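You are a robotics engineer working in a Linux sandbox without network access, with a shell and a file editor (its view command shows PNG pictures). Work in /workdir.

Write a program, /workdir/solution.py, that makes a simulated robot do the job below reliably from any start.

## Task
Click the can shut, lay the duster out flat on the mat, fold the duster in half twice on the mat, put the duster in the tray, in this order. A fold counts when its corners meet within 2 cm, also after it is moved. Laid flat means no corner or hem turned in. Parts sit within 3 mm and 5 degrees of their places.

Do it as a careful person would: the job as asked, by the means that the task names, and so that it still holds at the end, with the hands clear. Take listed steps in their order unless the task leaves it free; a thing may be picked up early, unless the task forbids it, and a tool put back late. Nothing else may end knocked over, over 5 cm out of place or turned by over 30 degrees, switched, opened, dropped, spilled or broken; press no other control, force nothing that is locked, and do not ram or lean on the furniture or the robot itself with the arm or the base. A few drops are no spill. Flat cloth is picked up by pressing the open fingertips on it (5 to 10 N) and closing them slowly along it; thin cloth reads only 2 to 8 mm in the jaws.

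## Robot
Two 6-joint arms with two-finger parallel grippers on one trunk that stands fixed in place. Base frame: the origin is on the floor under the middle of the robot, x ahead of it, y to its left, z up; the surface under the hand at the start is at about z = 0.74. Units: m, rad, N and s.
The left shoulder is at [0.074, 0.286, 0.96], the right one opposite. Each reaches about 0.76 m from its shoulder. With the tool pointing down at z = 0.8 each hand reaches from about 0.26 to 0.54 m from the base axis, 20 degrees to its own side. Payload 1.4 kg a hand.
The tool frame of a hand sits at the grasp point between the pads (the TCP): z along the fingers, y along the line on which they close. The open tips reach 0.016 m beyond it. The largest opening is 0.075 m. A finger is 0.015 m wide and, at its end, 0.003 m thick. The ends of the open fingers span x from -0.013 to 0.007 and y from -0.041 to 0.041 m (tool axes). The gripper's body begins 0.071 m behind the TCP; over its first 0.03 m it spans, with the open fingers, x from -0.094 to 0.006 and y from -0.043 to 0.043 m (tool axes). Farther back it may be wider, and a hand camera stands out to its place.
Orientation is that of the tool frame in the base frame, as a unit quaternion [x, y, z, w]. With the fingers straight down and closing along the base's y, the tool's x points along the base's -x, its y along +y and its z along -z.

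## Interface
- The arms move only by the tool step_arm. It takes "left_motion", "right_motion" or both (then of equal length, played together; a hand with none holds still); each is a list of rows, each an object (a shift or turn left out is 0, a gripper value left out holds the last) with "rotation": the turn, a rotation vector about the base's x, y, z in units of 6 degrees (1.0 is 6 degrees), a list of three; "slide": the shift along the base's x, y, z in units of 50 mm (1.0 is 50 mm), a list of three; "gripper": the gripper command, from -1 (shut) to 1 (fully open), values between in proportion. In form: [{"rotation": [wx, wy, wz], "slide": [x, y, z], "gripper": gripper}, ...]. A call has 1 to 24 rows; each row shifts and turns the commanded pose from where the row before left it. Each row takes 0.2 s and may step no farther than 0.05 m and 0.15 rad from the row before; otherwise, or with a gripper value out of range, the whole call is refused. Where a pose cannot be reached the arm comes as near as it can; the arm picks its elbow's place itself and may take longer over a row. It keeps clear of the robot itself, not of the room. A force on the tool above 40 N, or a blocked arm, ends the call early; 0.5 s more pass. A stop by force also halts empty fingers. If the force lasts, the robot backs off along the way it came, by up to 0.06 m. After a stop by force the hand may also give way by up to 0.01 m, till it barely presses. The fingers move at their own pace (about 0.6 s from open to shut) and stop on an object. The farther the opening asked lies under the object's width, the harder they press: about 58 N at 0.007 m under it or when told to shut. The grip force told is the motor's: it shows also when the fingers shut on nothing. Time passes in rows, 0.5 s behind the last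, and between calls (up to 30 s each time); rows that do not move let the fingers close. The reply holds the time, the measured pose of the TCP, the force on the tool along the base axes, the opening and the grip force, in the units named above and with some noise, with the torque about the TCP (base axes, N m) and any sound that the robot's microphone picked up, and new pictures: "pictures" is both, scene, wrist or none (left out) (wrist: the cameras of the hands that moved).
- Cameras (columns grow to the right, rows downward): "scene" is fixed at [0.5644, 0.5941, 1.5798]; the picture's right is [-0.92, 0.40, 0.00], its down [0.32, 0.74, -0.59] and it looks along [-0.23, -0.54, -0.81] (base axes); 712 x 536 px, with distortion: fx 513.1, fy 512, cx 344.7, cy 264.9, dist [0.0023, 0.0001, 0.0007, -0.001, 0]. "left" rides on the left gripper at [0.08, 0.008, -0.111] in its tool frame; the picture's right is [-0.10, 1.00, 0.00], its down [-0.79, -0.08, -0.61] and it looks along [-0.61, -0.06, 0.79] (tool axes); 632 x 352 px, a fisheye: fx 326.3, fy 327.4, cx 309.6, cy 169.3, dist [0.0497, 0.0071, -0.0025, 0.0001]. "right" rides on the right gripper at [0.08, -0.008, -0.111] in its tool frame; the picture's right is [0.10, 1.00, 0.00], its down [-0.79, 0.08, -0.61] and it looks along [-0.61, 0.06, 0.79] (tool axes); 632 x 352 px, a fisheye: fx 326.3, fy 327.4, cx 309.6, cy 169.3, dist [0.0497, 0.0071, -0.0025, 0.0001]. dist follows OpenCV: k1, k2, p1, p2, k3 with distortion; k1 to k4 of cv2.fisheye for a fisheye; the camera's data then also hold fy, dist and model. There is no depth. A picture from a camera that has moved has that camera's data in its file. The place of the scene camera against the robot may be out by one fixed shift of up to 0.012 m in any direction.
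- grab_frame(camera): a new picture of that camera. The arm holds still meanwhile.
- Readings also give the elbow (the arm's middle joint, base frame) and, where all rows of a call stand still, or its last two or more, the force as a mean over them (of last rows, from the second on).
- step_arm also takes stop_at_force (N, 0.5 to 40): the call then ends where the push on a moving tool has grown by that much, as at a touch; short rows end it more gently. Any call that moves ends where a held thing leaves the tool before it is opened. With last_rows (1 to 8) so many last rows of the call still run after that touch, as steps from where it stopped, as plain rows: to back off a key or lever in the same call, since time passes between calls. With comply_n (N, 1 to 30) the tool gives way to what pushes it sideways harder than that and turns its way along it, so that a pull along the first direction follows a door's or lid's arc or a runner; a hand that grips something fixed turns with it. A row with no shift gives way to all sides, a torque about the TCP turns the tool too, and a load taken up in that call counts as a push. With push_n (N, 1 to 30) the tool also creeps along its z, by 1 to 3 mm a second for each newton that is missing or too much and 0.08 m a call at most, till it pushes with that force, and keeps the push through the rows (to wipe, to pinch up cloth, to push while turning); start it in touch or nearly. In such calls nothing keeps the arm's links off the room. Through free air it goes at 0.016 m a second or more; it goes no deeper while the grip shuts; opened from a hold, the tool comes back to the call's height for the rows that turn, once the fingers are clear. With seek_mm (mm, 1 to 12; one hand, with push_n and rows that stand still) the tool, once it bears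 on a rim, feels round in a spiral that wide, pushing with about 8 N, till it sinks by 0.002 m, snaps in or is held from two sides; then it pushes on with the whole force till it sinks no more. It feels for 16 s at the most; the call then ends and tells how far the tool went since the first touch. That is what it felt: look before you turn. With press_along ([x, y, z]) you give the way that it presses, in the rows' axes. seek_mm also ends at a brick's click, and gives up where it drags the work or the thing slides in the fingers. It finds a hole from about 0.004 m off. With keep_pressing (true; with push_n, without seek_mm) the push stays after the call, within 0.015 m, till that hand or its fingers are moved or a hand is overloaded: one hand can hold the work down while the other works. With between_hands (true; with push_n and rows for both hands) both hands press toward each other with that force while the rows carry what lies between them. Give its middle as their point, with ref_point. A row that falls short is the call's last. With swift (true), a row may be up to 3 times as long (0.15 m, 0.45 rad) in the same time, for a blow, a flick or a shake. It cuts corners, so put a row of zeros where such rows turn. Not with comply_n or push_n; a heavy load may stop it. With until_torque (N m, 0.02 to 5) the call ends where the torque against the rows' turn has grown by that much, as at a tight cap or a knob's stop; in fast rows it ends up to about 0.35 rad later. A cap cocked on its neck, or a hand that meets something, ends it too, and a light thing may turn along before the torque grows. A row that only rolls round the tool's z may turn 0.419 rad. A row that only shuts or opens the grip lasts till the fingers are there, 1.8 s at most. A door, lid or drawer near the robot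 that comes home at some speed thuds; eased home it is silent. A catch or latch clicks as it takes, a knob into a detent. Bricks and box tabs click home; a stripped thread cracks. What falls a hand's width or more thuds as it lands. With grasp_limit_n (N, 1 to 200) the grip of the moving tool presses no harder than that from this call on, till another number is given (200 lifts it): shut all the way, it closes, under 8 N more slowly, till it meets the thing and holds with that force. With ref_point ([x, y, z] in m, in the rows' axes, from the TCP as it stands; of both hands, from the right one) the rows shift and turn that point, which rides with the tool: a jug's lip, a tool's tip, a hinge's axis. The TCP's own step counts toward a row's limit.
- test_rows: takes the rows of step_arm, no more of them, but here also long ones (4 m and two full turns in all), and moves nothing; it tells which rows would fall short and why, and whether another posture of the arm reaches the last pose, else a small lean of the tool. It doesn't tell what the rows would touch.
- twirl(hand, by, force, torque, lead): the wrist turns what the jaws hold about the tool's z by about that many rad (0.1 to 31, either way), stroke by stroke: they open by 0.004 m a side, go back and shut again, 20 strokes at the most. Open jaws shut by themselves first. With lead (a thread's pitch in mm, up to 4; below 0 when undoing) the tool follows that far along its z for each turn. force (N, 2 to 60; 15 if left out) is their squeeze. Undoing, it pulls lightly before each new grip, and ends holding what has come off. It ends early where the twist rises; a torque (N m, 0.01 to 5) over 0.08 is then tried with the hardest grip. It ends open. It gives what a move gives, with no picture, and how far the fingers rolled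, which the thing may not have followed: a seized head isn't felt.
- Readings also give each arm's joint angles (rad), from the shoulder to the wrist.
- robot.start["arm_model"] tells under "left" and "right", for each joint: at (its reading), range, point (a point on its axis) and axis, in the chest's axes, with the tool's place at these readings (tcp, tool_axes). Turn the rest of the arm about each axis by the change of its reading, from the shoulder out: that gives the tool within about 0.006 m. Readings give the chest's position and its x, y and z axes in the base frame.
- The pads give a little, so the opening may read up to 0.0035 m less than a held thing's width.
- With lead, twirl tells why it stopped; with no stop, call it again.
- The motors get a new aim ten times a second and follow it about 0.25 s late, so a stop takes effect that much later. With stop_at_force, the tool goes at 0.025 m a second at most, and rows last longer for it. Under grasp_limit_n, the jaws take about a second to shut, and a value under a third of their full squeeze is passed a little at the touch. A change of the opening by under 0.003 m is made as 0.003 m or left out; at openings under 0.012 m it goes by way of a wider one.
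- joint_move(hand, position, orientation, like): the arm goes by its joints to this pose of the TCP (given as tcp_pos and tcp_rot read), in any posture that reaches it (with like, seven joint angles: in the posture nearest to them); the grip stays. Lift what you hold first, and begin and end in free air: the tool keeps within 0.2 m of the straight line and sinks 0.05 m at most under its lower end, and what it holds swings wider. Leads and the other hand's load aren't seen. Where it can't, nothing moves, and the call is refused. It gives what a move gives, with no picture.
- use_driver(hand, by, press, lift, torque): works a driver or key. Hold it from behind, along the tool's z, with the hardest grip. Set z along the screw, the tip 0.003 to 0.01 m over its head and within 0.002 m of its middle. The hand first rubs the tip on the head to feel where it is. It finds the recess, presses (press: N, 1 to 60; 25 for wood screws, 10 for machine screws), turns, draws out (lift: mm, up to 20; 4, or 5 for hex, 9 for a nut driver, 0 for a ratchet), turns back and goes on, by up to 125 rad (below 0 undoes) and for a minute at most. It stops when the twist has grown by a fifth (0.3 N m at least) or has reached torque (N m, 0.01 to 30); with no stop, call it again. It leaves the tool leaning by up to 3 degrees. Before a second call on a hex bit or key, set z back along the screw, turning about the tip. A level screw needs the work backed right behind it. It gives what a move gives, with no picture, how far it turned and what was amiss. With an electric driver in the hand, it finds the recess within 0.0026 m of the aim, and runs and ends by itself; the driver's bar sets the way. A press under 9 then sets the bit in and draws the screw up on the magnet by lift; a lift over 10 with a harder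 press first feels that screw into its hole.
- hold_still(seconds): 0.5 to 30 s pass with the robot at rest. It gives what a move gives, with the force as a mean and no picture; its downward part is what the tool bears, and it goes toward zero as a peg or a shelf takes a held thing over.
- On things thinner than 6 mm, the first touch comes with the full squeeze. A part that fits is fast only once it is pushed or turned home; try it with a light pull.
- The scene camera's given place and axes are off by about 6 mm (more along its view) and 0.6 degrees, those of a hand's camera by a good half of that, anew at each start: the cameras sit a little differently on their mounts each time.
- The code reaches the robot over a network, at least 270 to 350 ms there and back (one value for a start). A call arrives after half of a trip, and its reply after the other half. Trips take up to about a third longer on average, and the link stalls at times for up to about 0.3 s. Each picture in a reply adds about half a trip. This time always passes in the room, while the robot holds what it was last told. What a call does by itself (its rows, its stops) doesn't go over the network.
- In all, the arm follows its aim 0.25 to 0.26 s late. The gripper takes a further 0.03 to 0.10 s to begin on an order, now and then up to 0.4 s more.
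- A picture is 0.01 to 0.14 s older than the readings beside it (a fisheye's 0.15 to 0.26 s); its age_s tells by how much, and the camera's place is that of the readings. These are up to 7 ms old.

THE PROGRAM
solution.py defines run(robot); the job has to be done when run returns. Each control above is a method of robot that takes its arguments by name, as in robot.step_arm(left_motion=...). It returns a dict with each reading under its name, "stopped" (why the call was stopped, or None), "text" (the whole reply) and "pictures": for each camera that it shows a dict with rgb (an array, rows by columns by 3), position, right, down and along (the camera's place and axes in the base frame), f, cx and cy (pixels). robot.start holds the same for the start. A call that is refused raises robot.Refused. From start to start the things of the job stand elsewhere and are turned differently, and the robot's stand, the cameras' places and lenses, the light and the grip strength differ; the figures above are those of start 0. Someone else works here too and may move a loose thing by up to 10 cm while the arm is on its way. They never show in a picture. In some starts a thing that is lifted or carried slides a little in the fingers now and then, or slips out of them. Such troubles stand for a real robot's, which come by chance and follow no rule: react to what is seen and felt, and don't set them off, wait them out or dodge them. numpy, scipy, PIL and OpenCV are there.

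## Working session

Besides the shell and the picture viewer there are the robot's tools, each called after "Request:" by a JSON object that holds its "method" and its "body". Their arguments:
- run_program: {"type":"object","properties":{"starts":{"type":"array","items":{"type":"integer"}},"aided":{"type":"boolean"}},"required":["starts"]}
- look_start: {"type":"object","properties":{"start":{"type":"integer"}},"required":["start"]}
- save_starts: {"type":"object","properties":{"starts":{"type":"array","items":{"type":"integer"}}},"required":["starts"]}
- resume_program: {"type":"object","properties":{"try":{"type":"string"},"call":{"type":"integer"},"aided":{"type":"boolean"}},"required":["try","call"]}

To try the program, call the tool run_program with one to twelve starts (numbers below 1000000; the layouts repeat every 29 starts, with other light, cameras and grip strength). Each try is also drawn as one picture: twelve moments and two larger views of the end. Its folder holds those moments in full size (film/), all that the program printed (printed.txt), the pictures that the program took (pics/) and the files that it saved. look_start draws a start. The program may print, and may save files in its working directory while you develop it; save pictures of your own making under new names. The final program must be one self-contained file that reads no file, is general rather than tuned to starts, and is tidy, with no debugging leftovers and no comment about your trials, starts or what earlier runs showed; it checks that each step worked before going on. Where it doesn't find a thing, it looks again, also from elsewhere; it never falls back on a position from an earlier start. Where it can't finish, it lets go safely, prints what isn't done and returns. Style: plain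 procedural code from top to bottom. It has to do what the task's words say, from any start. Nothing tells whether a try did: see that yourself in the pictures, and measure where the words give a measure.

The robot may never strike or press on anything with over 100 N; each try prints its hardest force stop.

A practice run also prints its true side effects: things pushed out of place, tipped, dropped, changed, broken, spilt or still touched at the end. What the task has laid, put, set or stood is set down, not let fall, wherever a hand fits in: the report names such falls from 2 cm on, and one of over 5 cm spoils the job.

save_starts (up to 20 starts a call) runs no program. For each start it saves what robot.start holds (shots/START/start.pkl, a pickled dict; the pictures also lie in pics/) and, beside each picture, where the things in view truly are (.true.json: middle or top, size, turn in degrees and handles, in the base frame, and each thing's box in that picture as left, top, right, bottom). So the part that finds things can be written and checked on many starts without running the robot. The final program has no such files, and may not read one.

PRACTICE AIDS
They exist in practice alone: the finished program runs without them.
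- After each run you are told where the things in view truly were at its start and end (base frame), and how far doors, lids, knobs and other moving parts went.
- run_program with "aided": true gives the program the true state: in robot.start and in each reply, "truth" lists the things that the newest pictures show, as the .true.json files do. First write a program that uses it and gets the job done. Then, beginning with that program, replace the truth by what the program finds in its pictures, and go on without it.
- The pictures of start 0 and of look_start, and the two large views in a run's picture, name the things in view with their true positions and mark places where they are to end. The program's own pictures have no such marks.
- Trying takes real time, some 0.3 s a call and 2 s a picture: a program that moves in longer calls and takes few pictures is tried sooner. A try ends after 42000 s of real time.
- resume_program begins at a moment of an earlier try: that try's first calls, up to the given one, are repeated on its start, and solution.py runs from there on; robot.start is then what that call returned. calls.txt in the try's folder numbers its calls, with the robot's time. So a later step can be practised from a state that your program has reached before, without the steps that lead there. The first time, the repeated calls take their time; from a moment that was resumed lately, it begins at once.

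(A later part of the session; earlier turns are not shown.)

```bash
cd /workdir/dev; cat cloth.py
```

```text
# ---------------------------------------------------------------- holding the duster

PRESS = {"push_n": 7, "press_along": [0, 0, -1]}
AWKWARD = 3.5
SPAN = 0.25
HANG = 0.345


def obstacles(hand):
    """Posts on the can, the tray and the other hand."""
    other = OTHER[hand]
    return np.vstack([ring(S["can"], 0.03, 0.045), tray_posts(*S["tray"]), hand_points(*pose(other), opening(other))])


def facing(hand, xy, yaw, lean=0, width=0.04):
    """The cheapest way to stand on a point with the fingers facing about along yaw: its cost and the hand's turn."""
    p, posts, best = above(xy, 0.0), obstacles(hand), (np.inf, None)
    for off in (0, 15, -15, 30, -30, 45, -45):
        if abs(off) / 30 < best[0]:
            R = posed(hand, p, yaw + off, lean)[1]
            cost = (abs(off) / 30 + 4 * (1 + R[2, 2]) + 30 * max(0, 0.2 - margin(hand, p, R))
                    + 300 * max(0, 0.015 - clearance(hand_points(p, R, width), posts)))
            best = min(best, (cost, R), key=lambda choice: choice[0])
    return best


def tilted(R, way, degrees):
    """The hand's turn with its side toward this way raised."""
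    return rot(np.radians(degrees) * np.r_[way[1], -way[0], 0]) @ R


def pinch(hand, xy, R, width=0.04, level=0.008):
    """Press the open fingertips down, close them slowly and lift a little."""
    if not lower(hand, above(xy, level), R, widths={hand: width}):
        return False
    press([hand], width, 5, **PRESS)
    z, roll = height(hand), np.degrees(pose(hand)[1][2, 1]); off = (pose(hand)[0][:2] - xy) @ R[:2, :2] * 1000 #dbg
    shut([hand], 6, **PRESS)
    S["pinched"] = pose(hand)[0][:2]
    move({hand: (above(aim(hand)[0], 0.02), R)}, 0.012, rest=1)
    print(" pinch %s %s w %.0f roll %.1f/%.1f lean %.0f off %.0f %.0f z %.1f up %.0f o %.1f" % (hand, sys._getframe(1).f_code.co_name, width * 1000, np.degrees(R[2, 1]), roll, np.degrees(np.arcsin(-R[2, 0])), *off, z * 1000, height(hand) * 1000, opening(hand) * 1000)) #dbg
    return holding([hand]) and opening(hand) > 0.0012


def take_corner(hand, corner, bite):
    """Pinch a corner this far in from its tip, after a close look at it; a miss is followed by another kind of bite."""
    for deeper, width, tilt in ((0, 0.058, 0), (0.003, 0.045, 0), (0.004, 0.06, 2), (0.006, 0.06, -2)):
        cost, R = facing(hand, corner["point"], corner["inward"], width=width)
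        if cost > AWKWARD:
            continue
        parts = duster_borders(hover(hand, corner["point"], R, 0.07, width), corner["point"], 0.1)
        corner = outermost(parts, corner["inward"] + 180, corner["point"], 0.04)
        if corner is None:
            return False
        if pinch(hand, corner["point"] + (bite + deeper) * direction(corner["inward"]), tilted(R, R[:, 1], tilt), width):
            S["bite"][hand] = (S["pinched"] - corner["point"]) @ direction(corner["inward"])
            return True
    return False


def take_tip(hand, tip, inward):
    """Creep up on a tip that stands out of the heap till the fingers catch its very end."""
    outward = -direction(inward)
    for distance in (0.14, 0.06):
        cost, R = facing(hand, tip + 0.01 * outward, inward, 20)
        if cost > AWKWARD:
            return False
        border, sure = duster_border(hover(hand, tip, R, distance), tip, 0.12, 0.012)
        near = border[sure & (np.linalg.norm(border - tip, axis=1) < 0.3 * distance)]
        if not len(near):
            return False
        tip = near[np.argmax(near @ outward)]
    ahead = unit(-R[:2, 0])
    if not lower(hand, above(tip - 0.014 * ahead, 0.004), R):
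        return False
    for k in range(9):
        if shut([hand]) and opening(hand) > 0.0014:
            print(" crept", k, opening(hand)) #dbg
            return True
        grip([hand], [0.04])
        settle({hand: (above(tip + (0.005 * k - 0.009) * ahead, 0.004), R)}, 0, 1)
    return False


def take_patch(hand, xy, level):
    """Pinch up whatever lies on top at a point."""
    cost, R = facing(hand, xy, heading(xy - shoulder(hand)[:2]))
    travel({hand: (above(xy, 0.08), R)}, 0.1, {hand: 0.04})
    return cost < AWKWARD and pinch(hand, xy, R, level=level)


def side_by_side(middle, face, span, level, toe=35):
    """Poses for both hands, level and turned toward each other."""
    return {hand: reaching(hand, above(middle + side * span / 2 * direction(face + 90), level), tool(face - side * toe))
            for hand, side in SIDE.items()}


def sweep(start, face, span, stops, toe=35, **options):
    """Carry both hands side by side through stops: each a way ahead of the start and a height. True if both still hold."""
    paths, last = {hand: [] for hand in HANDS}, {hand: aim(hand) for hand in HANDS}
    for ahead, level in stops:
        goals = side_by_side(start + ahead * direction(face), face, span, level, toe)
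        rows = max(len(line(hand, last[hand], goals[hand], 0.025)) for hand in HANDS)
        for hand in HANDS:
            paths[hand] += line(hand, last[hand], goals[hand], rows=rows)
        last = goals
    play({hand: path + [None] * 2 for hand, path in paths.items()}, **options)
    return holding(HANDS)


def carry(hand, start, way, yaw, stops, **options):
    """Take one hand through stops: each a way from the start and a height."""
    path, last = [], aim(hand)
    for ahead, level in stops:
        goal = reaching(hand, *posed(hand, above(start + ahead * way, level), yaw))
        path, last = path + line(hand, last, goal, 0.018), goal
    return play({hand: path + [None] * 2}, **options)


def release(hands, width=0.016):
    grip(hands, [width] * 3)
    move({hand: reaching(hand, aim(hand)[0] - 0.06 * aim(hand)[1][:, 2], aim(hand)[1]) for hand in hands}, 0.015)


def stand(goals, width):
    """Bring the hands just over these poses, ready to press down."""
    travel({hand: (p + 0.035 * UP, R) for hand, (p, R) in goals.items()}, 0.08, {hand: width for hand in goals})
    return settle({hand: (p + 0.025 * UP, R) for hand, (p, R) in goals.items()}, 0.004, loose=0.012)


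def iron(hand, hem, outward):
    """Smooth the duster toward a place on its hem: one finger pins it down and the other strokes outward as the hand opens."""
    way, gaps = direction(outward), np.linspace(0, 0.072, 9)[1:]
    pin = above(hem - 0.066 * way, 0.003)
    yaw = heading(pin - shoulder(hand))
    if stand({hand: (pin, tilted(posed(hand, pin, yaw + wrap(outward + 90 - yaw, 180), most=40)[1], way, 3.5))}, 0) and press([hand], 0, 9, **PRESS):
        p, R = aim(hand)
        play({hand: [(p + np.r_[gap / 2 * way, 0.025 * gap], R) for gap in gaps] + [None]}, {hand: gaps}, **PRESS)
    move({hand: (above(pose(hand)[0], 0.06), aim(hand)[1])}, 0.02)


def spread(corners):
    """Undo the pinch at corners: stand astride the ridge that it left and open the fingers."""
    spots = {hand: c["point"] + 0.03 * direction(c["inward"]) for hand, c in corners.items()}
    turns = {hand: facing(hand, spots[hand], wrap(c["inward"], 180), width=0.05) for hand, c in corners.items()}
    goals = {hand: (above(spots[hand], 0.003), R) for hand, (cost, R) in turns.items() if cost < AWKWARD}
    if goals:
        if stand(goals, 0.02):
            press(goals, 0.02, 9, **PRESS)
            grip(goals, [0.03, 0.04] + [0.05] * 4, **PRESS)
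        shift(goals, 0.08 * UP, 0.02)


def set_down():
    """Lower what the hands still hold of the duster, let go of it and draw the hands back."""
    hands = [hand for hand in HANDS if holding([hand])]
    if hands:
        move({hand: reaching(hand, above(aim(hand)[0], 0.015), aim(hand)[1]) for hand in hands}, 0.025, rest=1)
        release(hands)
    park()


# ---------------------------------------------------------------- laying the duster flat

def near_edge():
    return max(S["mat"][0] - S["mat"][3] + 0.02, 0.245)


def between_hands():
    return (aim("left")[0] + aim("right")[0])[:2] / 2


def find_duster(level=0.003):
    """With the hands out of the way, the duster's outline from the scene picture, or else from a hand's camera."""
    set_down()
    centre, view = S["mat"][:2], look()
    can, score = find_disc(view, LID, S["can"], 0.15, 0.045)
    S["can"] = can if score > 0.35 else S["can"]
    border, sure = duster_border(view, centre + [0.02, 0], 0.48, level)
    for hand, spot in (("right", (0.05, -0.22)), ("left", (0, 0)), ("right", (0, -0.4)), ("left", (0, 0.3))):
        if area_of(border) > 0.06 and sure.mean() > 0.5:
            break
        seen = duster_border(overlook(hand, centre + spot), centre + spot, 0.3, level)
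        border, sure = max((border, sure), seen, key=lambda found: area_of(found[0]))
        park([hand])
    return border, sure


def take_two(four):
    """Take the two near corners of a duster that lies mostly open."""
    face = heading(four[3]["tip"] - four[0]["tip"]) - 90
    return abs(wrap(face)) < 40 and all(take_corner(hand, dict(corner, inward=face - 45 * SIDE[hand]), 0.004)
                                        for hand, corner in (("right", four[0]), ("left", four[3])))


def take_one(border, sure, attempt):
    """Take a corner that lies clear, or else a tip of the heap, or else its middle; gives the hand that holds it."""
    middle = border.mean(0)
    if length(middle - S["tray"][0]) < 0.08:
        tip = border[np.argmax(border @ direction(-135))]
        return "left" if any(take_patch("left", tip + inside * unit(middle - tip), 0.02) for inside in (0.045, 0.07, 0.1)) else None
    corners = [(facing(hand, c["tip"], c["inward"])[0] + SIDE[hand] - 10 * min(c["hems"]), hand, c)
               for c in corners_of(border, sure) if c["clean"] and area_of(border) > 0.55 for hand in HANDS]
    for _, hand, corner in sorted(corners, key=lambda choice: choice[0])[:2]:
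        if take_corner(hand, corner, 0.008):
            return hand
        park()
    hand = min(HANDS, key=lambda hand: length(middle - shoulder(hand)[:2]) + (0.12, 0.12, -0.02)[attempt % 3] * SIDE[hand])
    seen = duster_border(overlook(hand, middle, 0.2), middle, 0.19, 0.015)[0] if area_of(border) < 0.33 else border
    if area_of(seen) < 0.06:
        return None
    middle = (seen.min(0) + seen.max(0)) / 2
    for turn in np.roll([-135, 180, -90, 135], -attempt)[:3]:
        tip = seen[np.argmax(seen @ direction(turn * -SIDE[hand]))]
        if take_tip(hand, tip, heading(middle - tip)):
            return hand
    return hand if take_patch(hand, middle, 0.03) else None


def trail(hand, start, way, yaw, stops):
    """Let the duster hang from one hand, then draw it onto the mat so that its lowest point, a corner, trails behind."""
    if height(hand) < 0.2:
        move({hand: reaching(hand, above(aim(hand)[0], 0.13), aim(hand)[1])}, 0.03)
        move({hand: posed(hand, above(aim(hand)[0], 0.2), heading(aim(hand)[0] - shoulder(hand)), 10, 60)}, 0.03)
    move({hand: posed(hand, above((start + aim(hand)[0][:2]) / 2, 0.42), yaw, 30, 70)}, 0.03)
    move({hand: posed(hand, above(start, 0.43), yaw, 30, 70)}, 0.03, rest=4)
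    report(" hang") #dbg
    for along, level in stops:
        move({hand: posed(hand, above(start + along * direction(way), level), yaw, 20, 70)}, 0.025)
    return holding([hand])


def regrip(hand):
    """Lay the duster down away from the robot and take the corner that trails with the right hand."""
    start = np.array([0.3, min(S["mat"][1] - 0.05, 0.11)])
    trail(hand, start, 0, heading(start + [0.15, 0] - shoulder(hand)[:2]), [(0.0, 0.39), (0.08, 0.31), (0.25, 0.13), (0.3, 0.04)])
    tail = outermost([find_duster()], 180)
    print(" regrip", tail and (tail["tip"], round(tail["angle"]), tail["hems"])) #dbg
    return tail is not None and (take_tip("right", tail["point"], tail["inward"]) or take_corner("right", tail, 0.004))


def take_hem(least):
    """Trail the duster from the right hand and, if it is long enough, take a hem near the trailing corner with the left."""
    start = np.array([S["mat"][0] / 2 + 0.19, min(S["mat"][1] + 0.13, 0.265)])
    if not trail("right", start, -100, 70, [(0.0, 0.39), (0.1, 0.32), (0.31, 0.13)]):
        return False
    spot, held = start - [0, 0.01], pose("right")[0][:2]
    parts = duster_borders(hover("left", spot, posed("left", above(spot, 0.1), -80)[1], 0.17), spot, 0.19)
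    tail = outermost(parts, 80)
    print(" tail", tail and (tail["tip"], round(tail["angle"]), tail["hems"], round(length(tail["point"] - held), 3))) #dbg
    if tail is None or length(tail["point"] - held) < least:
        return False
    side = 0 if tail["hems"][1] < 0.05 < tail["hems"][0] else 1
    border = np.vstack([border for border, _ in parts])
    spot = border[np.argmin(np.linalg.norm(border - tail["point"] - 0.06 * tail["ways"][side], axis=1))]
    inward = direction(heading(spot - tail["point"]) + (90, -90)[side])
    cost, R = facing("left", spot, heading(held - spot))
    if cost > AWKWARD:
        return False
    travel({"left": (above(spot + 0.012 * inward, 0.04), R)}, 0.06, {"left": 0.04})
    return any(pinch("left", spot + bite * inward, tilted(R, R[:, 1] * (R[:2, 1] @ inward), tilt))
               for bite, tilt in ((0.008, 3), (0.024, 0), (0.012, 5)))


def take_neighbour():
    """Hang the duster between a corner and the far hem, lay the corner that hangs lowest on the mat and take it instead of the hem."""
    start = np.array([near_edge(), S["mat"][1]])
    sweep(start, 0, 0.26, [(0.06, 0.2)], 60)
    sweep(start, 0, 0.3, [(0.0, 0.27)], 60)
    if not sweep(start, 0, 0.3, [(0.0, 0.24), (0.1, 0.17), (0.27, 0.05)], 50):
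        return False
    move({"left": reaching("left", aim("left")[0] - 0.03 * UP, aim("left")[1])}, 0.015, rest=1)
    grip(["left"], [0.02, 0.04, 0.04])
    spot, held = start + [0.07, 0], pose("right")[0][:2]
    corner = outermost(duster_borders(hover("left", spot, posed("left", above(spot, 0.1), -30)[1], 0.16), spot, 0.19), 170)
    print(" next", corner and (corner["tip"], round(corner["angle"]), corner["hems"], round(length(corner["tip"] - held), 3))); report(" wedge") #dbg
    return corner is not None and length(corner["point"] - held) > 0.17 and take_corner("left", corner, 0.008)


def open_out(hand):
    """From any hold on the duster, work on till the hands hold two neighbouring corners."""
    for least in (0.27, 0.2):
        if hand == "right" and take_hem(least):
            return take_neighbour()
        park([OTHER[hand]])
        if not (holding([hand]) and regrip(hand)):
            return False
        hand = "right"
    return False


def leave_corners(right, left):
    """Let go of the duster and, if it lies open, undo the pinch at these two of its four corners."""
    border, _ = find_duster()
    if area_of(border) > 0.8:
        four, _ = four_corners(border)
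        spread({"right": four[right], "left": four[left]})


def lay_out(span):
    """Let the duster hang from two corners far out, then draw it flat onto the mat toward the robot."""
    start = np.array([max(S["mat"][0] - S["mat"][3] + 0.032, 0.262), S["mat"][1] + 0.005])
    far = next((ahead for ahead in np.arange(0.38, 0.28, -0.01)
                if min(margin(hand, *goal) for hand, goal in side_by_side(start + [ahead, 0], 0, span, 0.3).items()) > 0.15), 0.28)
    sweep(between_hands(), 0, span - 0.025, [(0.03, 0.15)])
    if sweep(start, 0, span - 0.01, [(far - 0.27, 0.32)]):
        sweep(start, 0, span, [(far, 0.3), (far - 0.01, 0.25), (far - 0.15, 0.17), (0.13, 0.095)])
        sweep(start, 0, span + 0.018, [(0.06, 0.04), (0.0, 0.012)])
    leave_corners(0, 3)


def turn_over(span):
    """Let the duster hang from two corners and draw it flat away from the robot, so that its other face is up."""
    start = np.array([0.27, S["mat"][1]])
    if sweep(between_hands(), 0, span, [(0.06, 0.15), (0.08, HANG)]):
        sweep(start, 0, span, [(0.0, HANG)])
        sweep(start, 0, span, [(0.0, 0.26), (0.08, 0.18)])
        sweep(start, 0, span + 0.018, [(0.23, 0.08), (0.3, 0.035), (0.34, 0.012)], 98)
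    leave_corners(1, 2)


def best_side(four, sides, stuck):
    """The side to hang the duster from, counted from the near one: it has true corners, and the duster is short across it."""
    faults = [abs(sides[k] - HEM + 0.007) + 0.5 * (sides[k - 1] + sides[k - 3])
              + sum(0.0003 * min(abs(c["angle"] - 90), 40) for c in (four[k - 1], four[k])) for k in range(4)]
    print(" faults", (np.array(faults) - 0.29) * 1000) #dbg
    return int(np.argmin(np.add(faults, [0.2 if stuck else -0.02, 0.008, 1, 0])))


def steer(four, by, diagonal):
    """Press on the corners of a diagonal and steer the duster to the mat's middle, turning it by this angle and pulling it taut."""
    right, left = four[diagonal]["point"], four[diagonal + 2]["point"]
    middle, goal = (right + left) / 2, np.array([max(S["mat"][0] - 0.03, 0.394), S["mat"][1]])
    radius, paths = length(left - right) / 2 - 0.045, {hand: [] for hand in HANDS}
    for t in np.linspace(0, 1, 5 + 4 * int(abs(by) / 25)):
        for hand, side in SIDE.items():
            spot = middle + t * (goal - middle) + side * radius * direction(heading(left - right) + t * by)
            paths[hand].append(reaching(hand, above(spot, 0.0), tool((t - 0.5) * by - 15 * side)))
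    going = stand({hand: paths[hand][0] for hand in HANDS}, 0) and press(HANDS, 0, 10, **PRESS)
    for k in range(1, len(paths["left"]), 4):
        going = going and play({hand: [(np.r_[p[:2], aim(hand)[0][2]], R) for p, R in paths[hand][k:k + 4]] for hand in HANDS}, **PRESS)
    ends = {hand: goal + side * (radius + 0.012) * direction(heading(left - right) + by) for hand, side in SIDE.items()}
    for _ in range(2):
        lag = {hand: np.clip(ends[hand] - pose(hand)[0][:2], -0.02, 0.02) for hand in HANDS}
        going = going and move({hand: (aim(hand)[0] + np.r_[lag[hand], 0], aim(hand)[1]) for hand in HANDS}, 0.006, rest=1, **PRESS)
    move({hand: (np.r_[pose(hand)[0][:2], aim(hand)[0][2]], aim(hand)[1]) for hand in HANDS}, 0.02)
    shift(HANDS, 0.08 * UP, 0.02)


def spoke(four, k):
    """The outline's middle, and from there the heading of a corner's true place and how far out the corner reaches."""
    middle = (four[k - 1]["point"] + four[k - 3]["point"]) / 2
    outward = heading(four[k - 3]["point"] - four[k - 1]["point"]) - 90
    return middle, outward, (four[k]["point"] - middle) @ direction(outward)


def turned_in(four):
    return [k for k, corner in enumerate(four) if corner["blunt"] > 0.008 or corner["angle"] > 110 or spoke(four, k)[2] < 0.182]


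def diagonals(four):
    return [four[k + 2]["point"] - four[k]["point"] for k in (0, 1)]


def lies_flat(border, least):
    """Whether an outline is that of the whole duster, with no corner or hem turned in."""
    four, sides = four_corners(border)
    if four: print("flat? %.3f" % area_of(border), sides, np.array([*map(length, diagonals(four))]), [(round(c["angle"]), round(c["blunt"] * 1000)) for c in four], "%.3f" % beyond_mat(border)); report(" truly t=%.0f" % S["reply"]["time"]) #dbg
    return (area_of(border) > least and sides.min() > 0.26 and min(map(length, diagonals(four))) > 0.388
            and (area_of(border) > least + 0.025 or not turned_in(four)))


def well_placed(border, over):
    """Whether an outline lies square on the mat, give or take this much, where both hands can take its near corners."""
    right, _, _, left = (corner["point"] for corner in four_corners(border)[0])
    return beyond_mat(border) < over and min(right[0], left[0]) > 0.232 and abs(heading(left - right) - 90) < 25


def smooth():
    """If the duster lies open, pull it taut along its diagonals and stroke out corners that are turned in. Gives its outline."""
    (border, sure), diagonal, strokes = find_duster(), None, [0] * 4
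    for turn in range(4):
        if area_of(border) < (0.8, 0.82, 0.87, 0.9)[turn] or (lies_flat(border, 0.945 - 0.005 * turn) and well_placed(border, 0.004)):
            break
        four, _ = four_corners(border)
        taut = turn % 2 == 1 or area_of(border) > 0.94
        ears = [k for k in turned_in(four) if taut and strokes[k] < 2]
        print(" side", "".join("e%d" % k for k in ears) or "s") #dbg
        for k in ears:
            hand, (middle, outward, reach) = HANDS[k < 2], spoke(four, k)
            iron(hand, middle + (reach + (0.012, 0.026)[strokes[k]]) * direction(outward), outward)
            park([hand])
            strokes[k] += 1
        if not ears:
            diagonal = int(np.argmin([*map(length, diagonals(four))])) if diagonal is None else 1 - diagonal
            steer(four, 90 - heading(sum(diagonals(four))), diagonal)
        border, sure = find_duster()
    return border, sure


def lay_flat():
    """Work the duster open till it lies flat on the mat within both hands' reach; gives its corners, or None."""
    passes, before, near_misses = 0, 0.0, 0
    for attempt in range(12):
        if S["reply"]["time"] > LIMIT: return None #dbg
        border, sure = smooth()
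        if not len(border):
            continue
        (four, sides), area = four_corners(border), area_of(border)
        if lies_flat(border, max(0.895, 0.925 - 0.01 * near_misses)) and well_placed(border, 0.012):
            return four
        near_misses += area > 0.895
        if area > min(0.56 + 0.07 * passes, 0.8) and sides.max() > 0.25:
            side = best_side(four, sides, area < before + 0.3 * (0.95 - before))
            by = wrap(90 - heading(four[side - 1]["tip"] - four[side]["tip"]))
            tucked_under = area > 0.895 and bool({1, 2} & {(k - side) % 4 for k in turned_in(four)})
            print(" side", "NRFL"[side] + "O" * tucked_under, round(by)) #dbg
            if abs(by) > 30 or min(four[0]["point"][0], four[3]["point"][0]) < 0.232:
                steer(four, np.clip(by, -100, 100), int(by < -20))
                four, sides = four_corners(find_duster()[0])
                report(" turned") #dbg
            passes, before = passes + 1, 0.0 if side else area
            if 0.18 < sides[0] < 0.33 and take_two(four):
                (turn_over if tucked_under else lay_out)(np.clip(sides[0], 0.245, 0.265))
        else:
            passes, before = 0, 0.0
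            hand = take_one(border, sure, attempt)
            if hand and open_out(hand):
                lay_out(0.258)
    return None
```

```bash
cd /workdir/dev; cat fold.py main.py dbg.py e51.py
```

```text
# ---------------------------------------------------------------- folding

MEET = 0.0185


def lower_corner(view, hand):
    """The corner of the lower layer on this hand's side, or None."""
    side, held = SIDE[hand], on_plane(view, project(view, pose(hand)[0]))[0]
    tips = [c for c in corners_in(view, pose(hand)[0][:2], 0.14) if abs(wrap(c["inward"] + 45 * side)) < 30
            and 60 < c["angle"] < 125 and min(c["hems"]) > 0.02 and length(c["point"] - held) > 0.022]
    print(" lower", hand, [(c["tip"], round(c["angle"]), round(c["blunt"] * 1000)) for c in tips]) #dbg
    return min(tips, key=lambda c: c["tip"] @ direction(-45 * side))["tip"] if tips else None


def lay_half(start, face):
    """Let the duster hang free and lay its lower half on the mat; gives the lower corners, or None."""
    sweep(start, face, SPAN, [(-0.035, HANG)])
    sweep(start, face, SPAN, [(-0.035, 0.26), (0.045, 0.19), (0.215, 0.09), (0.14, 0.075)])
    tips = {}
    for ahead in (0.08, 0.05, 0.02):
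        if not sweep(start, face, SPAN, [(ahead, 0.04)], pictures="wrist"):
            break
        for hand, view in views().items():
            tip = lower_corner(view, hand)
            if tip is not None:
                tips[hand] = tip
        if len(tips) == 2:
            return tips
    return None


def check_corner(hand, corner, inward, level):
    """Look closely at a folded corner; gives its tip and how far apart its layers end."""
    spot = corner + 0.03 * direction(inward)
    view = hover(hand, spot, posed(hand, above(spot, 0.08), inward)[1], 0.075)
    keep_view(view, hand, sys._getframe(1).f_code.co_name, *layer_gap(view, corner, inward, level), inward, level) #dbg
    return layer_gap(view, corner, inward, level)


def corners_meet(four):
    """Whether the duster's own four corners meet on the mat; one that is rolled back gets two strokes and a second look."""
    inward = heading(four[2]["tip"] - four[0]["tip"])
    corner, gap = check_corner("right", four[0]["tip"], inward, 0.007)
    if gap > MEET:
        park(["right"])
        for back in (0.05, 0.012):
            iron("left", corner + back * direction(inward), inward + 180)
        park(["left"])
        gap = check_corner("right", corner, inward, 0.007)[1]
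    return gap < MEET


def fold_once(four):
    """Hang the duster from two corners, lay its lower half on the mat and bring the held corners back onto the other two."""
    if not take_two(four):
        return False
    start, face = np.array([max(0.305, S["mat"][0] - S["mat"][3] + 0.035), S["mat"][1]]), 0.0
    for attempt in range(4):
        if not sweep(between_hands(), 0, SPAN, [(0.06, 0.15), (0.08, HANG)]):
            return False
        tips = lay_half(start, face)
        if tips:
            across, aside = tips["left"] - tips["right"], (tips["left"] + tips["right"])[1] / 2 - S["mat"][1]
            print(" half x %.3f aside %.0f across %.0f turn %.0f" % ((tips["left"] + tips["right"])[0] / 2, aside * 1000, length(across) * 1000, heading(across) - 90)) #dbg
            if length(across) > HEM - 0.014 - 0.006 * attempt and abs(aside) + 0.25 * abs(across[0]) < 0.028:
                break
            start[1] = np.clip(start[1] - 0.7 * aside, S["mat"][1] - 0.03, S["mat"][1] + 0.03)
            face = np.clip(face - 0.6 * (heading(across) - 90), -12, 12)
    else:
        return False
    face = heading(across) - 90
    inward = {hand: face - 45 * side for hand, side in SIDE.items()}
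    spots = {hand: tips[hand] + S["bite"][hand] * direction(inward[hand]) - 0.002 * direction(face) for hand in HANDS}
    middle = (spots["left"] + spots["right"]) / 2
    sweep(middle, face, SPAN, [(0.012, 0.03), (0.002, 0.014)])
    settle({hand: (above(spots[hand], 0.008), aim(hand)[1]) for hand in HANDS}, 0.003, 2)
    print(" placed", [np.round((pose(hand)[0] - above(spots[hand], 0)) * 1000) for hand in HANDS], S["bite"]) #dbg
    release(HANDS)
    pairs("released") #dbg
    spread({hand: {"point": tips[hand], "inward": inward[hand]} for hand in HANDS})
    return max(check_corner(hand, tips[hand], inward[hand], 0.003)[1] for hand in HANDS) < MEET


def find_strip():
    """The middles of the right and left ends of the duster, if it lies folded once on the mat."""
    border, sure = find_duster()
    four, sides = four_corners(border)
    print("strip? %.3f" % area_of(border), sides, four and [(round(c["angle"]), round(c["blunt"] * 1000)) for c in four]); pairs(" truly") #dbg
    if not (0.44 < area_of(border) < 0.54 and sides[::2].min() > 0.265 and np.abs(sides[1::2] - HEM / 2 + 0.006).max() < 0.02 and beyond_mat(border) < 0.01):
        return None
    return (four[0]["tip"] + four[1]["tip"]) / 2, (four[2]["tip"] + four[3]["tip"]) / 2


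def find_end(spot, inward, yaw):
    """Look at an end of the folded duster from above; gives its right and left corners, seen from outside, or None."""
    view = hover("left", spot - 0.035 * direction(yaw), posed("left", above(spot, 0.1), yaw)[1], 0.13, OPEN)
    ends = []
    for side in (-1, 1):
        near = spot + side * HEM / 4 * direction(inward + 90)
        tips = [c["tip"] for c in corners_in(view, spot, 0.14, 0.004) if abs(wrap(c["inward"] - inward + 45 * side)) < 30
                and 55 < c["angle"] < 125 and max(c["hems"]) > 0.02 and length(c["tip"] - near) < 0.03]
        ends.append(min(tips, key=lambda tip: tip @ direction(inward - 45 * side), default=near))
    print(" end", ends) #dbg
    return ends


def scoop(hand, spot, yaw, step, width, push):
    """One finger pins the layers down; the other slides along the mat and pushes their edges up into a ridge against it."""
    way = direction(yaw - 90)
    middle = spot + (width / 2 - 0.006) * way
    upright = posed(hand, above(middle, 0), yaw, most=40)[1]

    def astride(gap):
        return tilted(upright, way, np.degrees(step / max(gap + 0.003, 0.025)) + 1.1)

    travel({hand: (above(middle - 0.006 * way, 0.046), astride(width))}, 0.06, {hand: width})
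    if not (lower(hand, above(middle, 0.011), astride(width)) and press([hand], width, 7, **push)):
        return False
    film(hand, "r%.1f" % np.degrees(pose(hand)[1][2, 1])); trace = ["slid %.0f" % (length(middle - pose(hand)[0][:2]) * 1000)] #dbg
    middle = pose(hand)[0][:2]
    S["pinched"] = middle + (width / 2 - 0.006) * way
    for gap in np.linspace(width, 0, 6)[1:]:
        ahead = middle + (width - max(gap, 0.006)) / 2 * way - pose(hand)[0][:2]
        goal = aim(hand)[0] + np.r_[ahead, 0], astride(gap) @ pose(hand)[1].T @ aim(hand)[1]
        if not play({hand: line(hand, aim(hand), goal, rows=2)}, {hand: [gap + width / 10, gap]}, **push):
            grip([hand], [opening(hand)] * 4, **push)
            trace.append("STOP") #dbg
        trace.append("%.1f/%.0f/%.0f" % (np.degrees(abs(pose(hand)[1][2, 1]) - abs(astride(gap)[2, 1])), (middle + (width - opening(hand)) / 2 * way - pose(hand)[0][:2]) @ way * 1000, S["reply"][hand + "_wrist_force"][2])) #dbg
    shut([hand], 1)
    print(" scoop", *trace, "o %.1f" % (opening(hand) * 1000)); film(hand, "o%.1f" % (opening(hand) * 1000)) #dbg
    return holding([hand])


def let_go(hand, way):
    """Open the fingers, nudge the ridge that they held over toward the hem and rise."""
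    grip([hand], [0.02, 0.03, 0.03, 0.03])
    shift([hand], np.r_[0.02 * way, 0.0], 0.01)
    shift([hand], 0.05 * UP)


def lift_clear(hand, way, yaw, corner):
    """Lift what was scooped up off a corner's place; if a layer stays lying there, lay the rest back."""
    start = pose(hand)[0][:2]
    carry(hand, start, way, yaw, [(0.025, 0.03), (0.06, 0.055)], pictures="wrist")
    _, log, seen = overhead(hand_view(hand), corner, 0.008, 0.002, 0.002)
    print(" behind %.2f seen %.2f" % (colour(log, "yellow").mean(), seen.mean())); film(hand, "lift"); pairs("lifted") #dbg
    if holding([hand]) and (colour(log, "yellow") & seen).mean() < 0.4:
        return True
    carry(hand, start, way, yaw, [(0.025, 0.03), (0.0, 0.014)])
    let_go(hand, -way)
    iron(hand, start - 0.045 * way, heading(-way))
    return False


def fold_again(right, left, attempt):
    """Scoop up the strip's left end, carry it over to just short of the right end and smooth its hem out."""
    hand, face, width = "left", heading(left - right), (0.046, 0.056, 0.046)[attempt]
    (d, c), (b, a) = find_end(left, face + 180, face - 90), find_end(right, face, face - 90)
    goal = a + 0.007 * direction(face + 25)
    yaw, way, spot = heading(c - d), unit(goal - d), d + (0.42, 0.3, 0.5)[attempt] * (c - d)
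    if not (scoop(hand, spot, yaw, 0.0019, width, dict(PRESS, push_n=12)) and lift_clear(hand, way, yaw, d + 0.025 * direction(yaw - 45))):
        return False
    start, yaw = S["pinched"], 2 * heading(way) + 180 - yaw
    far = (d + goal - 2 * start) @ way
    carry(hand, start, way, yaw, [(0.11, 0.07), (far - 0.06, 0.055), (far - 0.015, 0.022)])
    settle({hand: (above(start + far * way, 0.014), aim(hand)[1])}, 0.002, 2)
    film(hand, "coming"); pairs("coming") #dbg
    let_go(hand, way)
    for share in (0.55, 0.18):
        iron(hand, a + share * (b - a) - 0.008 * way, heading(way))
    return True


def square_corners(border, face=0.0):
    """An outline's corners if it is that of the duster folded twice, else None."""
    print("square? %.3f" % area_of(border), np.array(cv2.minAreaRect(border.astype(np.float32))[1]) if len(border) else [0]); pairs(" truly") #dbg
    if 0.21 < area_of(border) < 0.3 and all(0.13 < side < 0.18 for side in cv2.minAreaRect(border.astype(np.float32))[1]):
        return four_corners(border, face)[0]
    return None


def stow(four, attempt):
    """Take the folded duster by its closed corner, where all layers pull alike, and draw it over the rim into the tray."""
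    hand, width = "left", (0.047, 0.052, 0.047)[attempt]
    S["tray"] = search_tray() or S["tray"]
    face, spot = heading(four[2]["tip"] - four[0]["tip"]), four[2]["point"]
    view = hover(hand, spot + 0.02 * direction(face - 90), posed(hand, above(spot, 0), face - 90, most=40)[1], 0.08)
    corner = outermost(duster_borders(view, spot, 0.1, 0.005), face, spot, 0.04)
    if corner is None or not scoop(hand, corner["point"], face - 90, 0.0024, width, dict(PRESS, push_n=9.5)):
        return False
    pairs("scooped") #dbg
    if opening(hand) < (0.0028, 0.0024, 0.0015)[attempt]:
        release([hand], 0.04)
        return False
    carry(hand, pose(hand)[0][:2], direction(face), face - 90, [(0.0, 0.03), (0.01, 0.045)])
    middle, face = S["tray"][0], wrap(S["tray"][1], 90) + 50
    carry(hand, middle, direction(face), face - 90, [(-0.15, 0.07), (-0.06, 0.09), (0.01, 0.09)])
    pairs("rim") #dbg
    if not holding([hand]):
        return False
    carry(hand, middle, direction(face), face - 90, [(0.04, 0.03), (0.058, 0.01)])
    release([hand], 0.04)
    return True


def lies_in_tray(limit):
    """Whether the duster lies in the tray as a small square whose corners meet within the limit."""
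    set_down()
    middle, turn = S["tray"]
    four = square_corners(duster_border(overlook("left", middle, 0.2), middle, 0.19, 0.01)[0], turn)
    return (four is not None and length((four[0]["tip"] + four[2]["tip"]) / 2 - middle) < 0.035
            and check_corner("left", four[0]["tip"], heading(four[2]["tip"] - four[0]["tip"]), 0.012)[1] < limit)


# ---------------------------------------------------------------- the job

STEPS = ("click the can shut", "lay the duster out flat", "fold the duster in half twice", "put the duster in the tray")


def fold_and_stow(limit):
    """One go at the duster, from however it lies. The number of steps that are done is kept up to date."""
    S["done"], four = 1, lay_flat()
    mark("flat %s" % bool(four)) #dbg
    if four is None:
        return
    S["done"] = 2
    if not fold_once(four):
        return
    for attempt in range(3):
        ends = find_strip()
        mark("once") #dbg
        if ends is None or fold_again(*ends, attempt):
            break
    for attempt in range(3):
        four = square_corners(find_duster()[0])
        if four is None or not corners_meet(four):
            S["done"] = 2
            return
        S["done"], four = 3, square_corners(find_duster()[0]) or four
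        mark("twice") #dbg
        if stow(four, attempt):
            mark("stowed") #dbg
            S["done"] = 4 if lies_in_tray(limit) else 2
            return


def do_job():
    if not (survey() and close_can()):
        return
    mark("can") #dbg
    S["done"] = 1
    for attempt in range(ROUNDS):
        if S["reply"]["time"] > LIMIT: return #dbg
        slide_can()
        park()
        clear_mat()
        mark("tray") #dbg
        if "tray" in S:
            fold_and_stow(min(0.015 + 0.001 * attempt, MEET))
        set_down()
        if S["done"] == len(STEPS):
            break
    if "tray_home" in S and S["done"] == len(STEPS):
        move_tray(lambda tray: S["tray_home"], np.zeros((0, 3)), 0.015)
        pairs("home") #dbg


def run(robot):
    begin(robot)
    setup() #dbg
    try:
        do_job()
    except robot.Refused as refusal:
        print("The robot refused a move:", refusal)
        for hand in HANDS:
            restart(hand)
        if S["done"] == 0 and "lid_from" in S:
            put_lid_down("right")
        set_down()
    missing = STEPS[S["done"]:]
    print("Not done: " + ", ".join(missing) + "." if missing else "The job is done.")
import time, pickle, os
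np.set_printoptions(precision=3, suppress=True, linewidth=170)
T0 = time.time()
def truth(name="duster"):
    for cam in ("scene", "right", "left"):
        g = S["robot"].grab_frame(camera=cam); r = [t for t in g["truth"] if t["name"] == name]
        if cam == "scene": LAST[:] = [g["pictures"][cam]]
        if r: return r[0]
    return {"centre": None}
def frame():
    m = np.array([t for t in S["robot"].start["truth"] if t["name"] == "mat"][0]["top"]) if "off" not in S else None
    if m is not None: S["off"] = m
    return lambda p: np.r_[S["mat"][:2], 0] + (np.array(p) - S["off"] * [1, 1, 0]) @ rot([0, 0, S["mat"][2]]).T
def cloth(tag=""):
    t = truth(); c = frame()(t["own_corners"])
    d = [round(float(np.linalg.norm(c[i] - c[j])), 3) for i, j in [(0, 1), (1, 2), (2, 3), (3, 0), (0, 2), (1, 3)]]
    print("%.0f" % S["reply"]["time"], tag, c.round(3).tolist(), t["lies_open"], t["top_z"], d)
    return c
def show(tag, hands=HANDS):
    r = S["reply"]
    print("%.0f %s" % (r["time"], tag), *["%s p%s aim%s f%s o%.4f" % (h[0], pose(h)[0], aim(h)[0], r[h + "_wrist_force"], r[h + "_opening"]) for h in hands], (r["stopped"] or "")[24:90])
def keep():
    pickle.dump({k: v for k, v in S.items() if k not in ("robot", "reply")}, open("state.pkl", "wb"))
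def restore(robot, name):
    begin(robot); a = S["aim"]
    S.update(pickle.load(open("/workdir/runs/%s/state.pkl" % name, "rb"))); [restart(h) for h in HANDS]
def both(x,yc,w,h,yaw=25,step=0.025,least=15,**o):
    move({hd: posed(hd,above((x,yc+w/2*SIDE[hd]),h),-yaw*SIDE[hd],least,65) for hd in HANDS},step,**o)
def note(tag):
    c = frame()(truth()["own_corners"]); 
    print("%.0f"%S["reply"]["time"], tag, (c*100).round(0).astype(int).tolist(), *["%s%s %.1f"%(h[0],(pose(h)[0]*100).round(0).astype(int).tolist(),opening(h)*1000) for h in HANDS if opening(h)<0.03])
    return c
def dists(c): return [round(length(c[i]-c[j])*100) for i,j in [(0,1),(1,2),(2,3),(3,0),(0,2),(1,3)]]
def startno(): return int(os.getcwd().split('start')[-1])
def true_corners(): return frame()(truth()['own_corners'])
def report(tag):
    t=truth(); c=frame()(t['own_corners']); print(tag,'open %.2f top %.3f'%(t['lies_open'],t['top_z']),dists(c)); return c,frame()(t['centre']),t['lies_open']
import sys
_play=play
def play(paths,widths=None,**o):
    ok=_play(paths,widths,**o); r=S['reply']; f=sys._getframe(1); names=[]
    while f and len(names)<3:
        if f.f_code.co_name not in ('move','shift','grip','<genexpr>'): names.append(f.f_code.co_name)
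        f=f.f_back
    with open('log.txt','a') as out:
        print('%.0f'%r['time'],'<'.join(names[:2]),*['%s %s d%s y%.0f p%.0f r%.1f f%s o%.1f'%(h[0],np.round((pose(h)[0]-TABLE*UP)*1000).astype(int),np.round((aim(h)[0]-pose(h)[0])*1000).astype(int),heading(pose(h)[1][:,1])-90,np.degrees(np.arcsin(-pose(h)[1][2,0])),np.degrees(np.arcsin(pose(h)[1][2,1])),np.round(r[h+'_wrist_force']).astype(int),opening(h)*1000) for h in paths],'STOP '+r['stopped'][:110] if r['stopped'] else '',r.get('heard') or '',*[l[:150] for l in r['text'].split('\n') if not l.startswith(('left_','right_','left joints','right joints','time','chest','stopped','heard')) and 'picture' not in l and l.strip()],file=out)
    return ok
def pairs(tag):
    t=truth(); c=frame()(t['own_corners']); print(tag,'open %.2f top %.3f'%(t['lies_open'],t['top_z']),((c-TABLE*UP)*1000).round().astype(int).tolist(),[round(length(c[i]-c[j])*1000) for i,j in [(0,1),(1,2),(2,3),(3,0),(0,2),(1,3)]]); return c
import builtins
def print(*a,file=None):
    if file is not None: return builtins.print(*a,file=file)
    with open('notes.txt','a') as out: builtins.print(*a,file=out)
LAST=[]; COUNT=[0]
def shot(tag):
    v=make_view('scene',S['reply'],LAST[0]); size=315; c=S['mat'][:2]+[-0.01,0.03]; g=np.linspace(0.25,-0.25,size); X,Y=np.meshgrid(c[0]+g,c[1]+g,indexing='ij')
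    px=project(v,np.c_[X.ravel(),Y.ravel(),np.full(X.size,TABLE+0.003)]).reshape(size,size,2); COUNT[0]+=1
    cv2.imwrite('s%03d_%s.jpg'%(COUNT[0],tag.strip().replace(' ','_').replace('?','')),sample(v['rgb'],px)[:,:,::-1]); return COUNT[0]
def report(tag):
    t=truth(); c=frame()(t['own_corners']); print('#%d'%shot('%s %.2f'%(tag,t['lies_open'])),tag.strip(),'%.2f'%t['lies_open'],dists(c),'z',np.round((c[:,2]-TABLE)*100).astype(int)); return c
def pairs(tag):
    t=truth(); c=frame()(t['own_corners']); print('#%d'%shot(tag),tag.strip(),'%.2f'%t['lies_open'],((c-TABLE*UP)*1000).round().astype(int).tolist(),sorted(round(length(c[i]-c[j])*1000) for i,j in [(0,1),(1,2),(2,3),(3,0),(0,2),(1,3)])); return c
def mark(tag):
    print('== %s t=%.0f'%(tag,S['reply']['time'])); keep()
def film(hand,tag):
    im=(S['reply'] if hand in S['reply'].get('pictures',{}) else S['robot'].grab_frame(camera=hand))['pictures'][hand]['rgb'][::-1,::-1,::-1]; COUNT[0]+=1; cv2.imwrite('w%03d_%s.jpg'%(COUNT[0],tag),im)
def pairs(tag):
    t=truth(); c=frame()(t['own_corners']); c=c[np.argsort(c[:,1])]
    print('#%d'%shot(tag),tag.strip(),'%.2f'%t['lies_open'],((c-TABLE*UP)*1000).round().astype(int).tolist(),[d for d in sorted(round(length(c[i]-c[j])*1000) for i,j in [(0,1),(1,2),(2,3),(3,0),(0,2),(1,3)]) if d<200][-2:]); return c
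def pop_queue():
    L=open('/workdir/dev/queue.txt').read().strip().split('\n'); open('/workdir/dev/queue.txt','w').write('\n'.join(L[1:]+L[:1])); return eval(L[0])
def peek(hand, tag, tip, inward):
    v = hover(hand, tip + 0.015 * direction(inward), posed(hand, above(tip, 0.06), inward)[1], 0.06, OPEN); c = pairs(tag + hand[0])
    pickle.dump(({k: x for k, x in v.items() if k != "log"}, {k: x for k, x in S.items() if k in ("error", "tip", "mat", "white", "tray")}, c, tip, inward), open("p%03d_%s.pkl" % (COUNT[0], tag), "wb"))
DBG=[]
def keep_view(v, hand, tag, tip, gap, inward, level):
    tag='tray' if level>0.01 else 'twice' if level>0.005 else 'once'; c = pairs(tag + hand[0]); print(' gap %.0f e%d'%(gap*1000,DBG[4] if DBG else -1))
    pickle.dump(({k: x for k, x in v.items() if k != "log"}, {k: x for k, x in S.items() if k in ("error", "tip", "mat", "white", "tray")}, c, tip, inward), open("p%03d_%s.pkl" % (COUNT[0], tag), "wb"))
_fold_once=fold_once
def fold_once(four):
    c=true_corners(); S['roles']=[int(np.argmin(np.linalg.norm(c[:,:2]-four[k]['point'],axis=1))) for k in (1,0,3,2)]; return _fold_once(four)
def pairs(tag):
    t=truth(); c=frame()(t['own_corners']); c=c[S.get('roles',np.argsort(c[:,2]))]
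    print('#%d'%shot(tag),tag.strip(),'%.2f'%t['lies_open'],((c-TABLE*UP)*1000).round().astype(int).tolist()); return c
def closeup(hand, c, tag):
    spot=c["point"]+0.02*direction(c["inward"]); yaw=heading(spot-shoulder(hand)[:2]); yaw+=np.clip(wrap(c["inward"]-yaw),-60,60)
    v=hover(hand, spot+0.02*direction(yaw), posed(hand, above(spot,0.08), yaw)[1], 0.07); t=true_corners(); k=np.argmin(np.linalg.norm(t[:,:2]-c["point"],axis=1))
    im=v["rgb"][...,::-1].copy(); u,w=project(v,t[k])[0]; cv2.circle(im,(int(u),int(w)),2,(0,0,255),-1); u,w=project(v,above(spot,0))[0]
    COUNT[0]+=1; cv2.imwrite("s%03d_%s.jpg"%(COUNT[0],tag),cv2.resize(cv2.getRectSubPix(im,(200,200),(float(u),float(w)))[::-1,::-1],(315,315)))
    print("#%d"%COUNT[0],tag,((t[k]-TABLE*UP)*1000).round(),"diag %.0f"%(length(t[k]-t[k-2])*1000))
V={}; LIMIT=1700; ROUNDS=5
def setup(): pass
```

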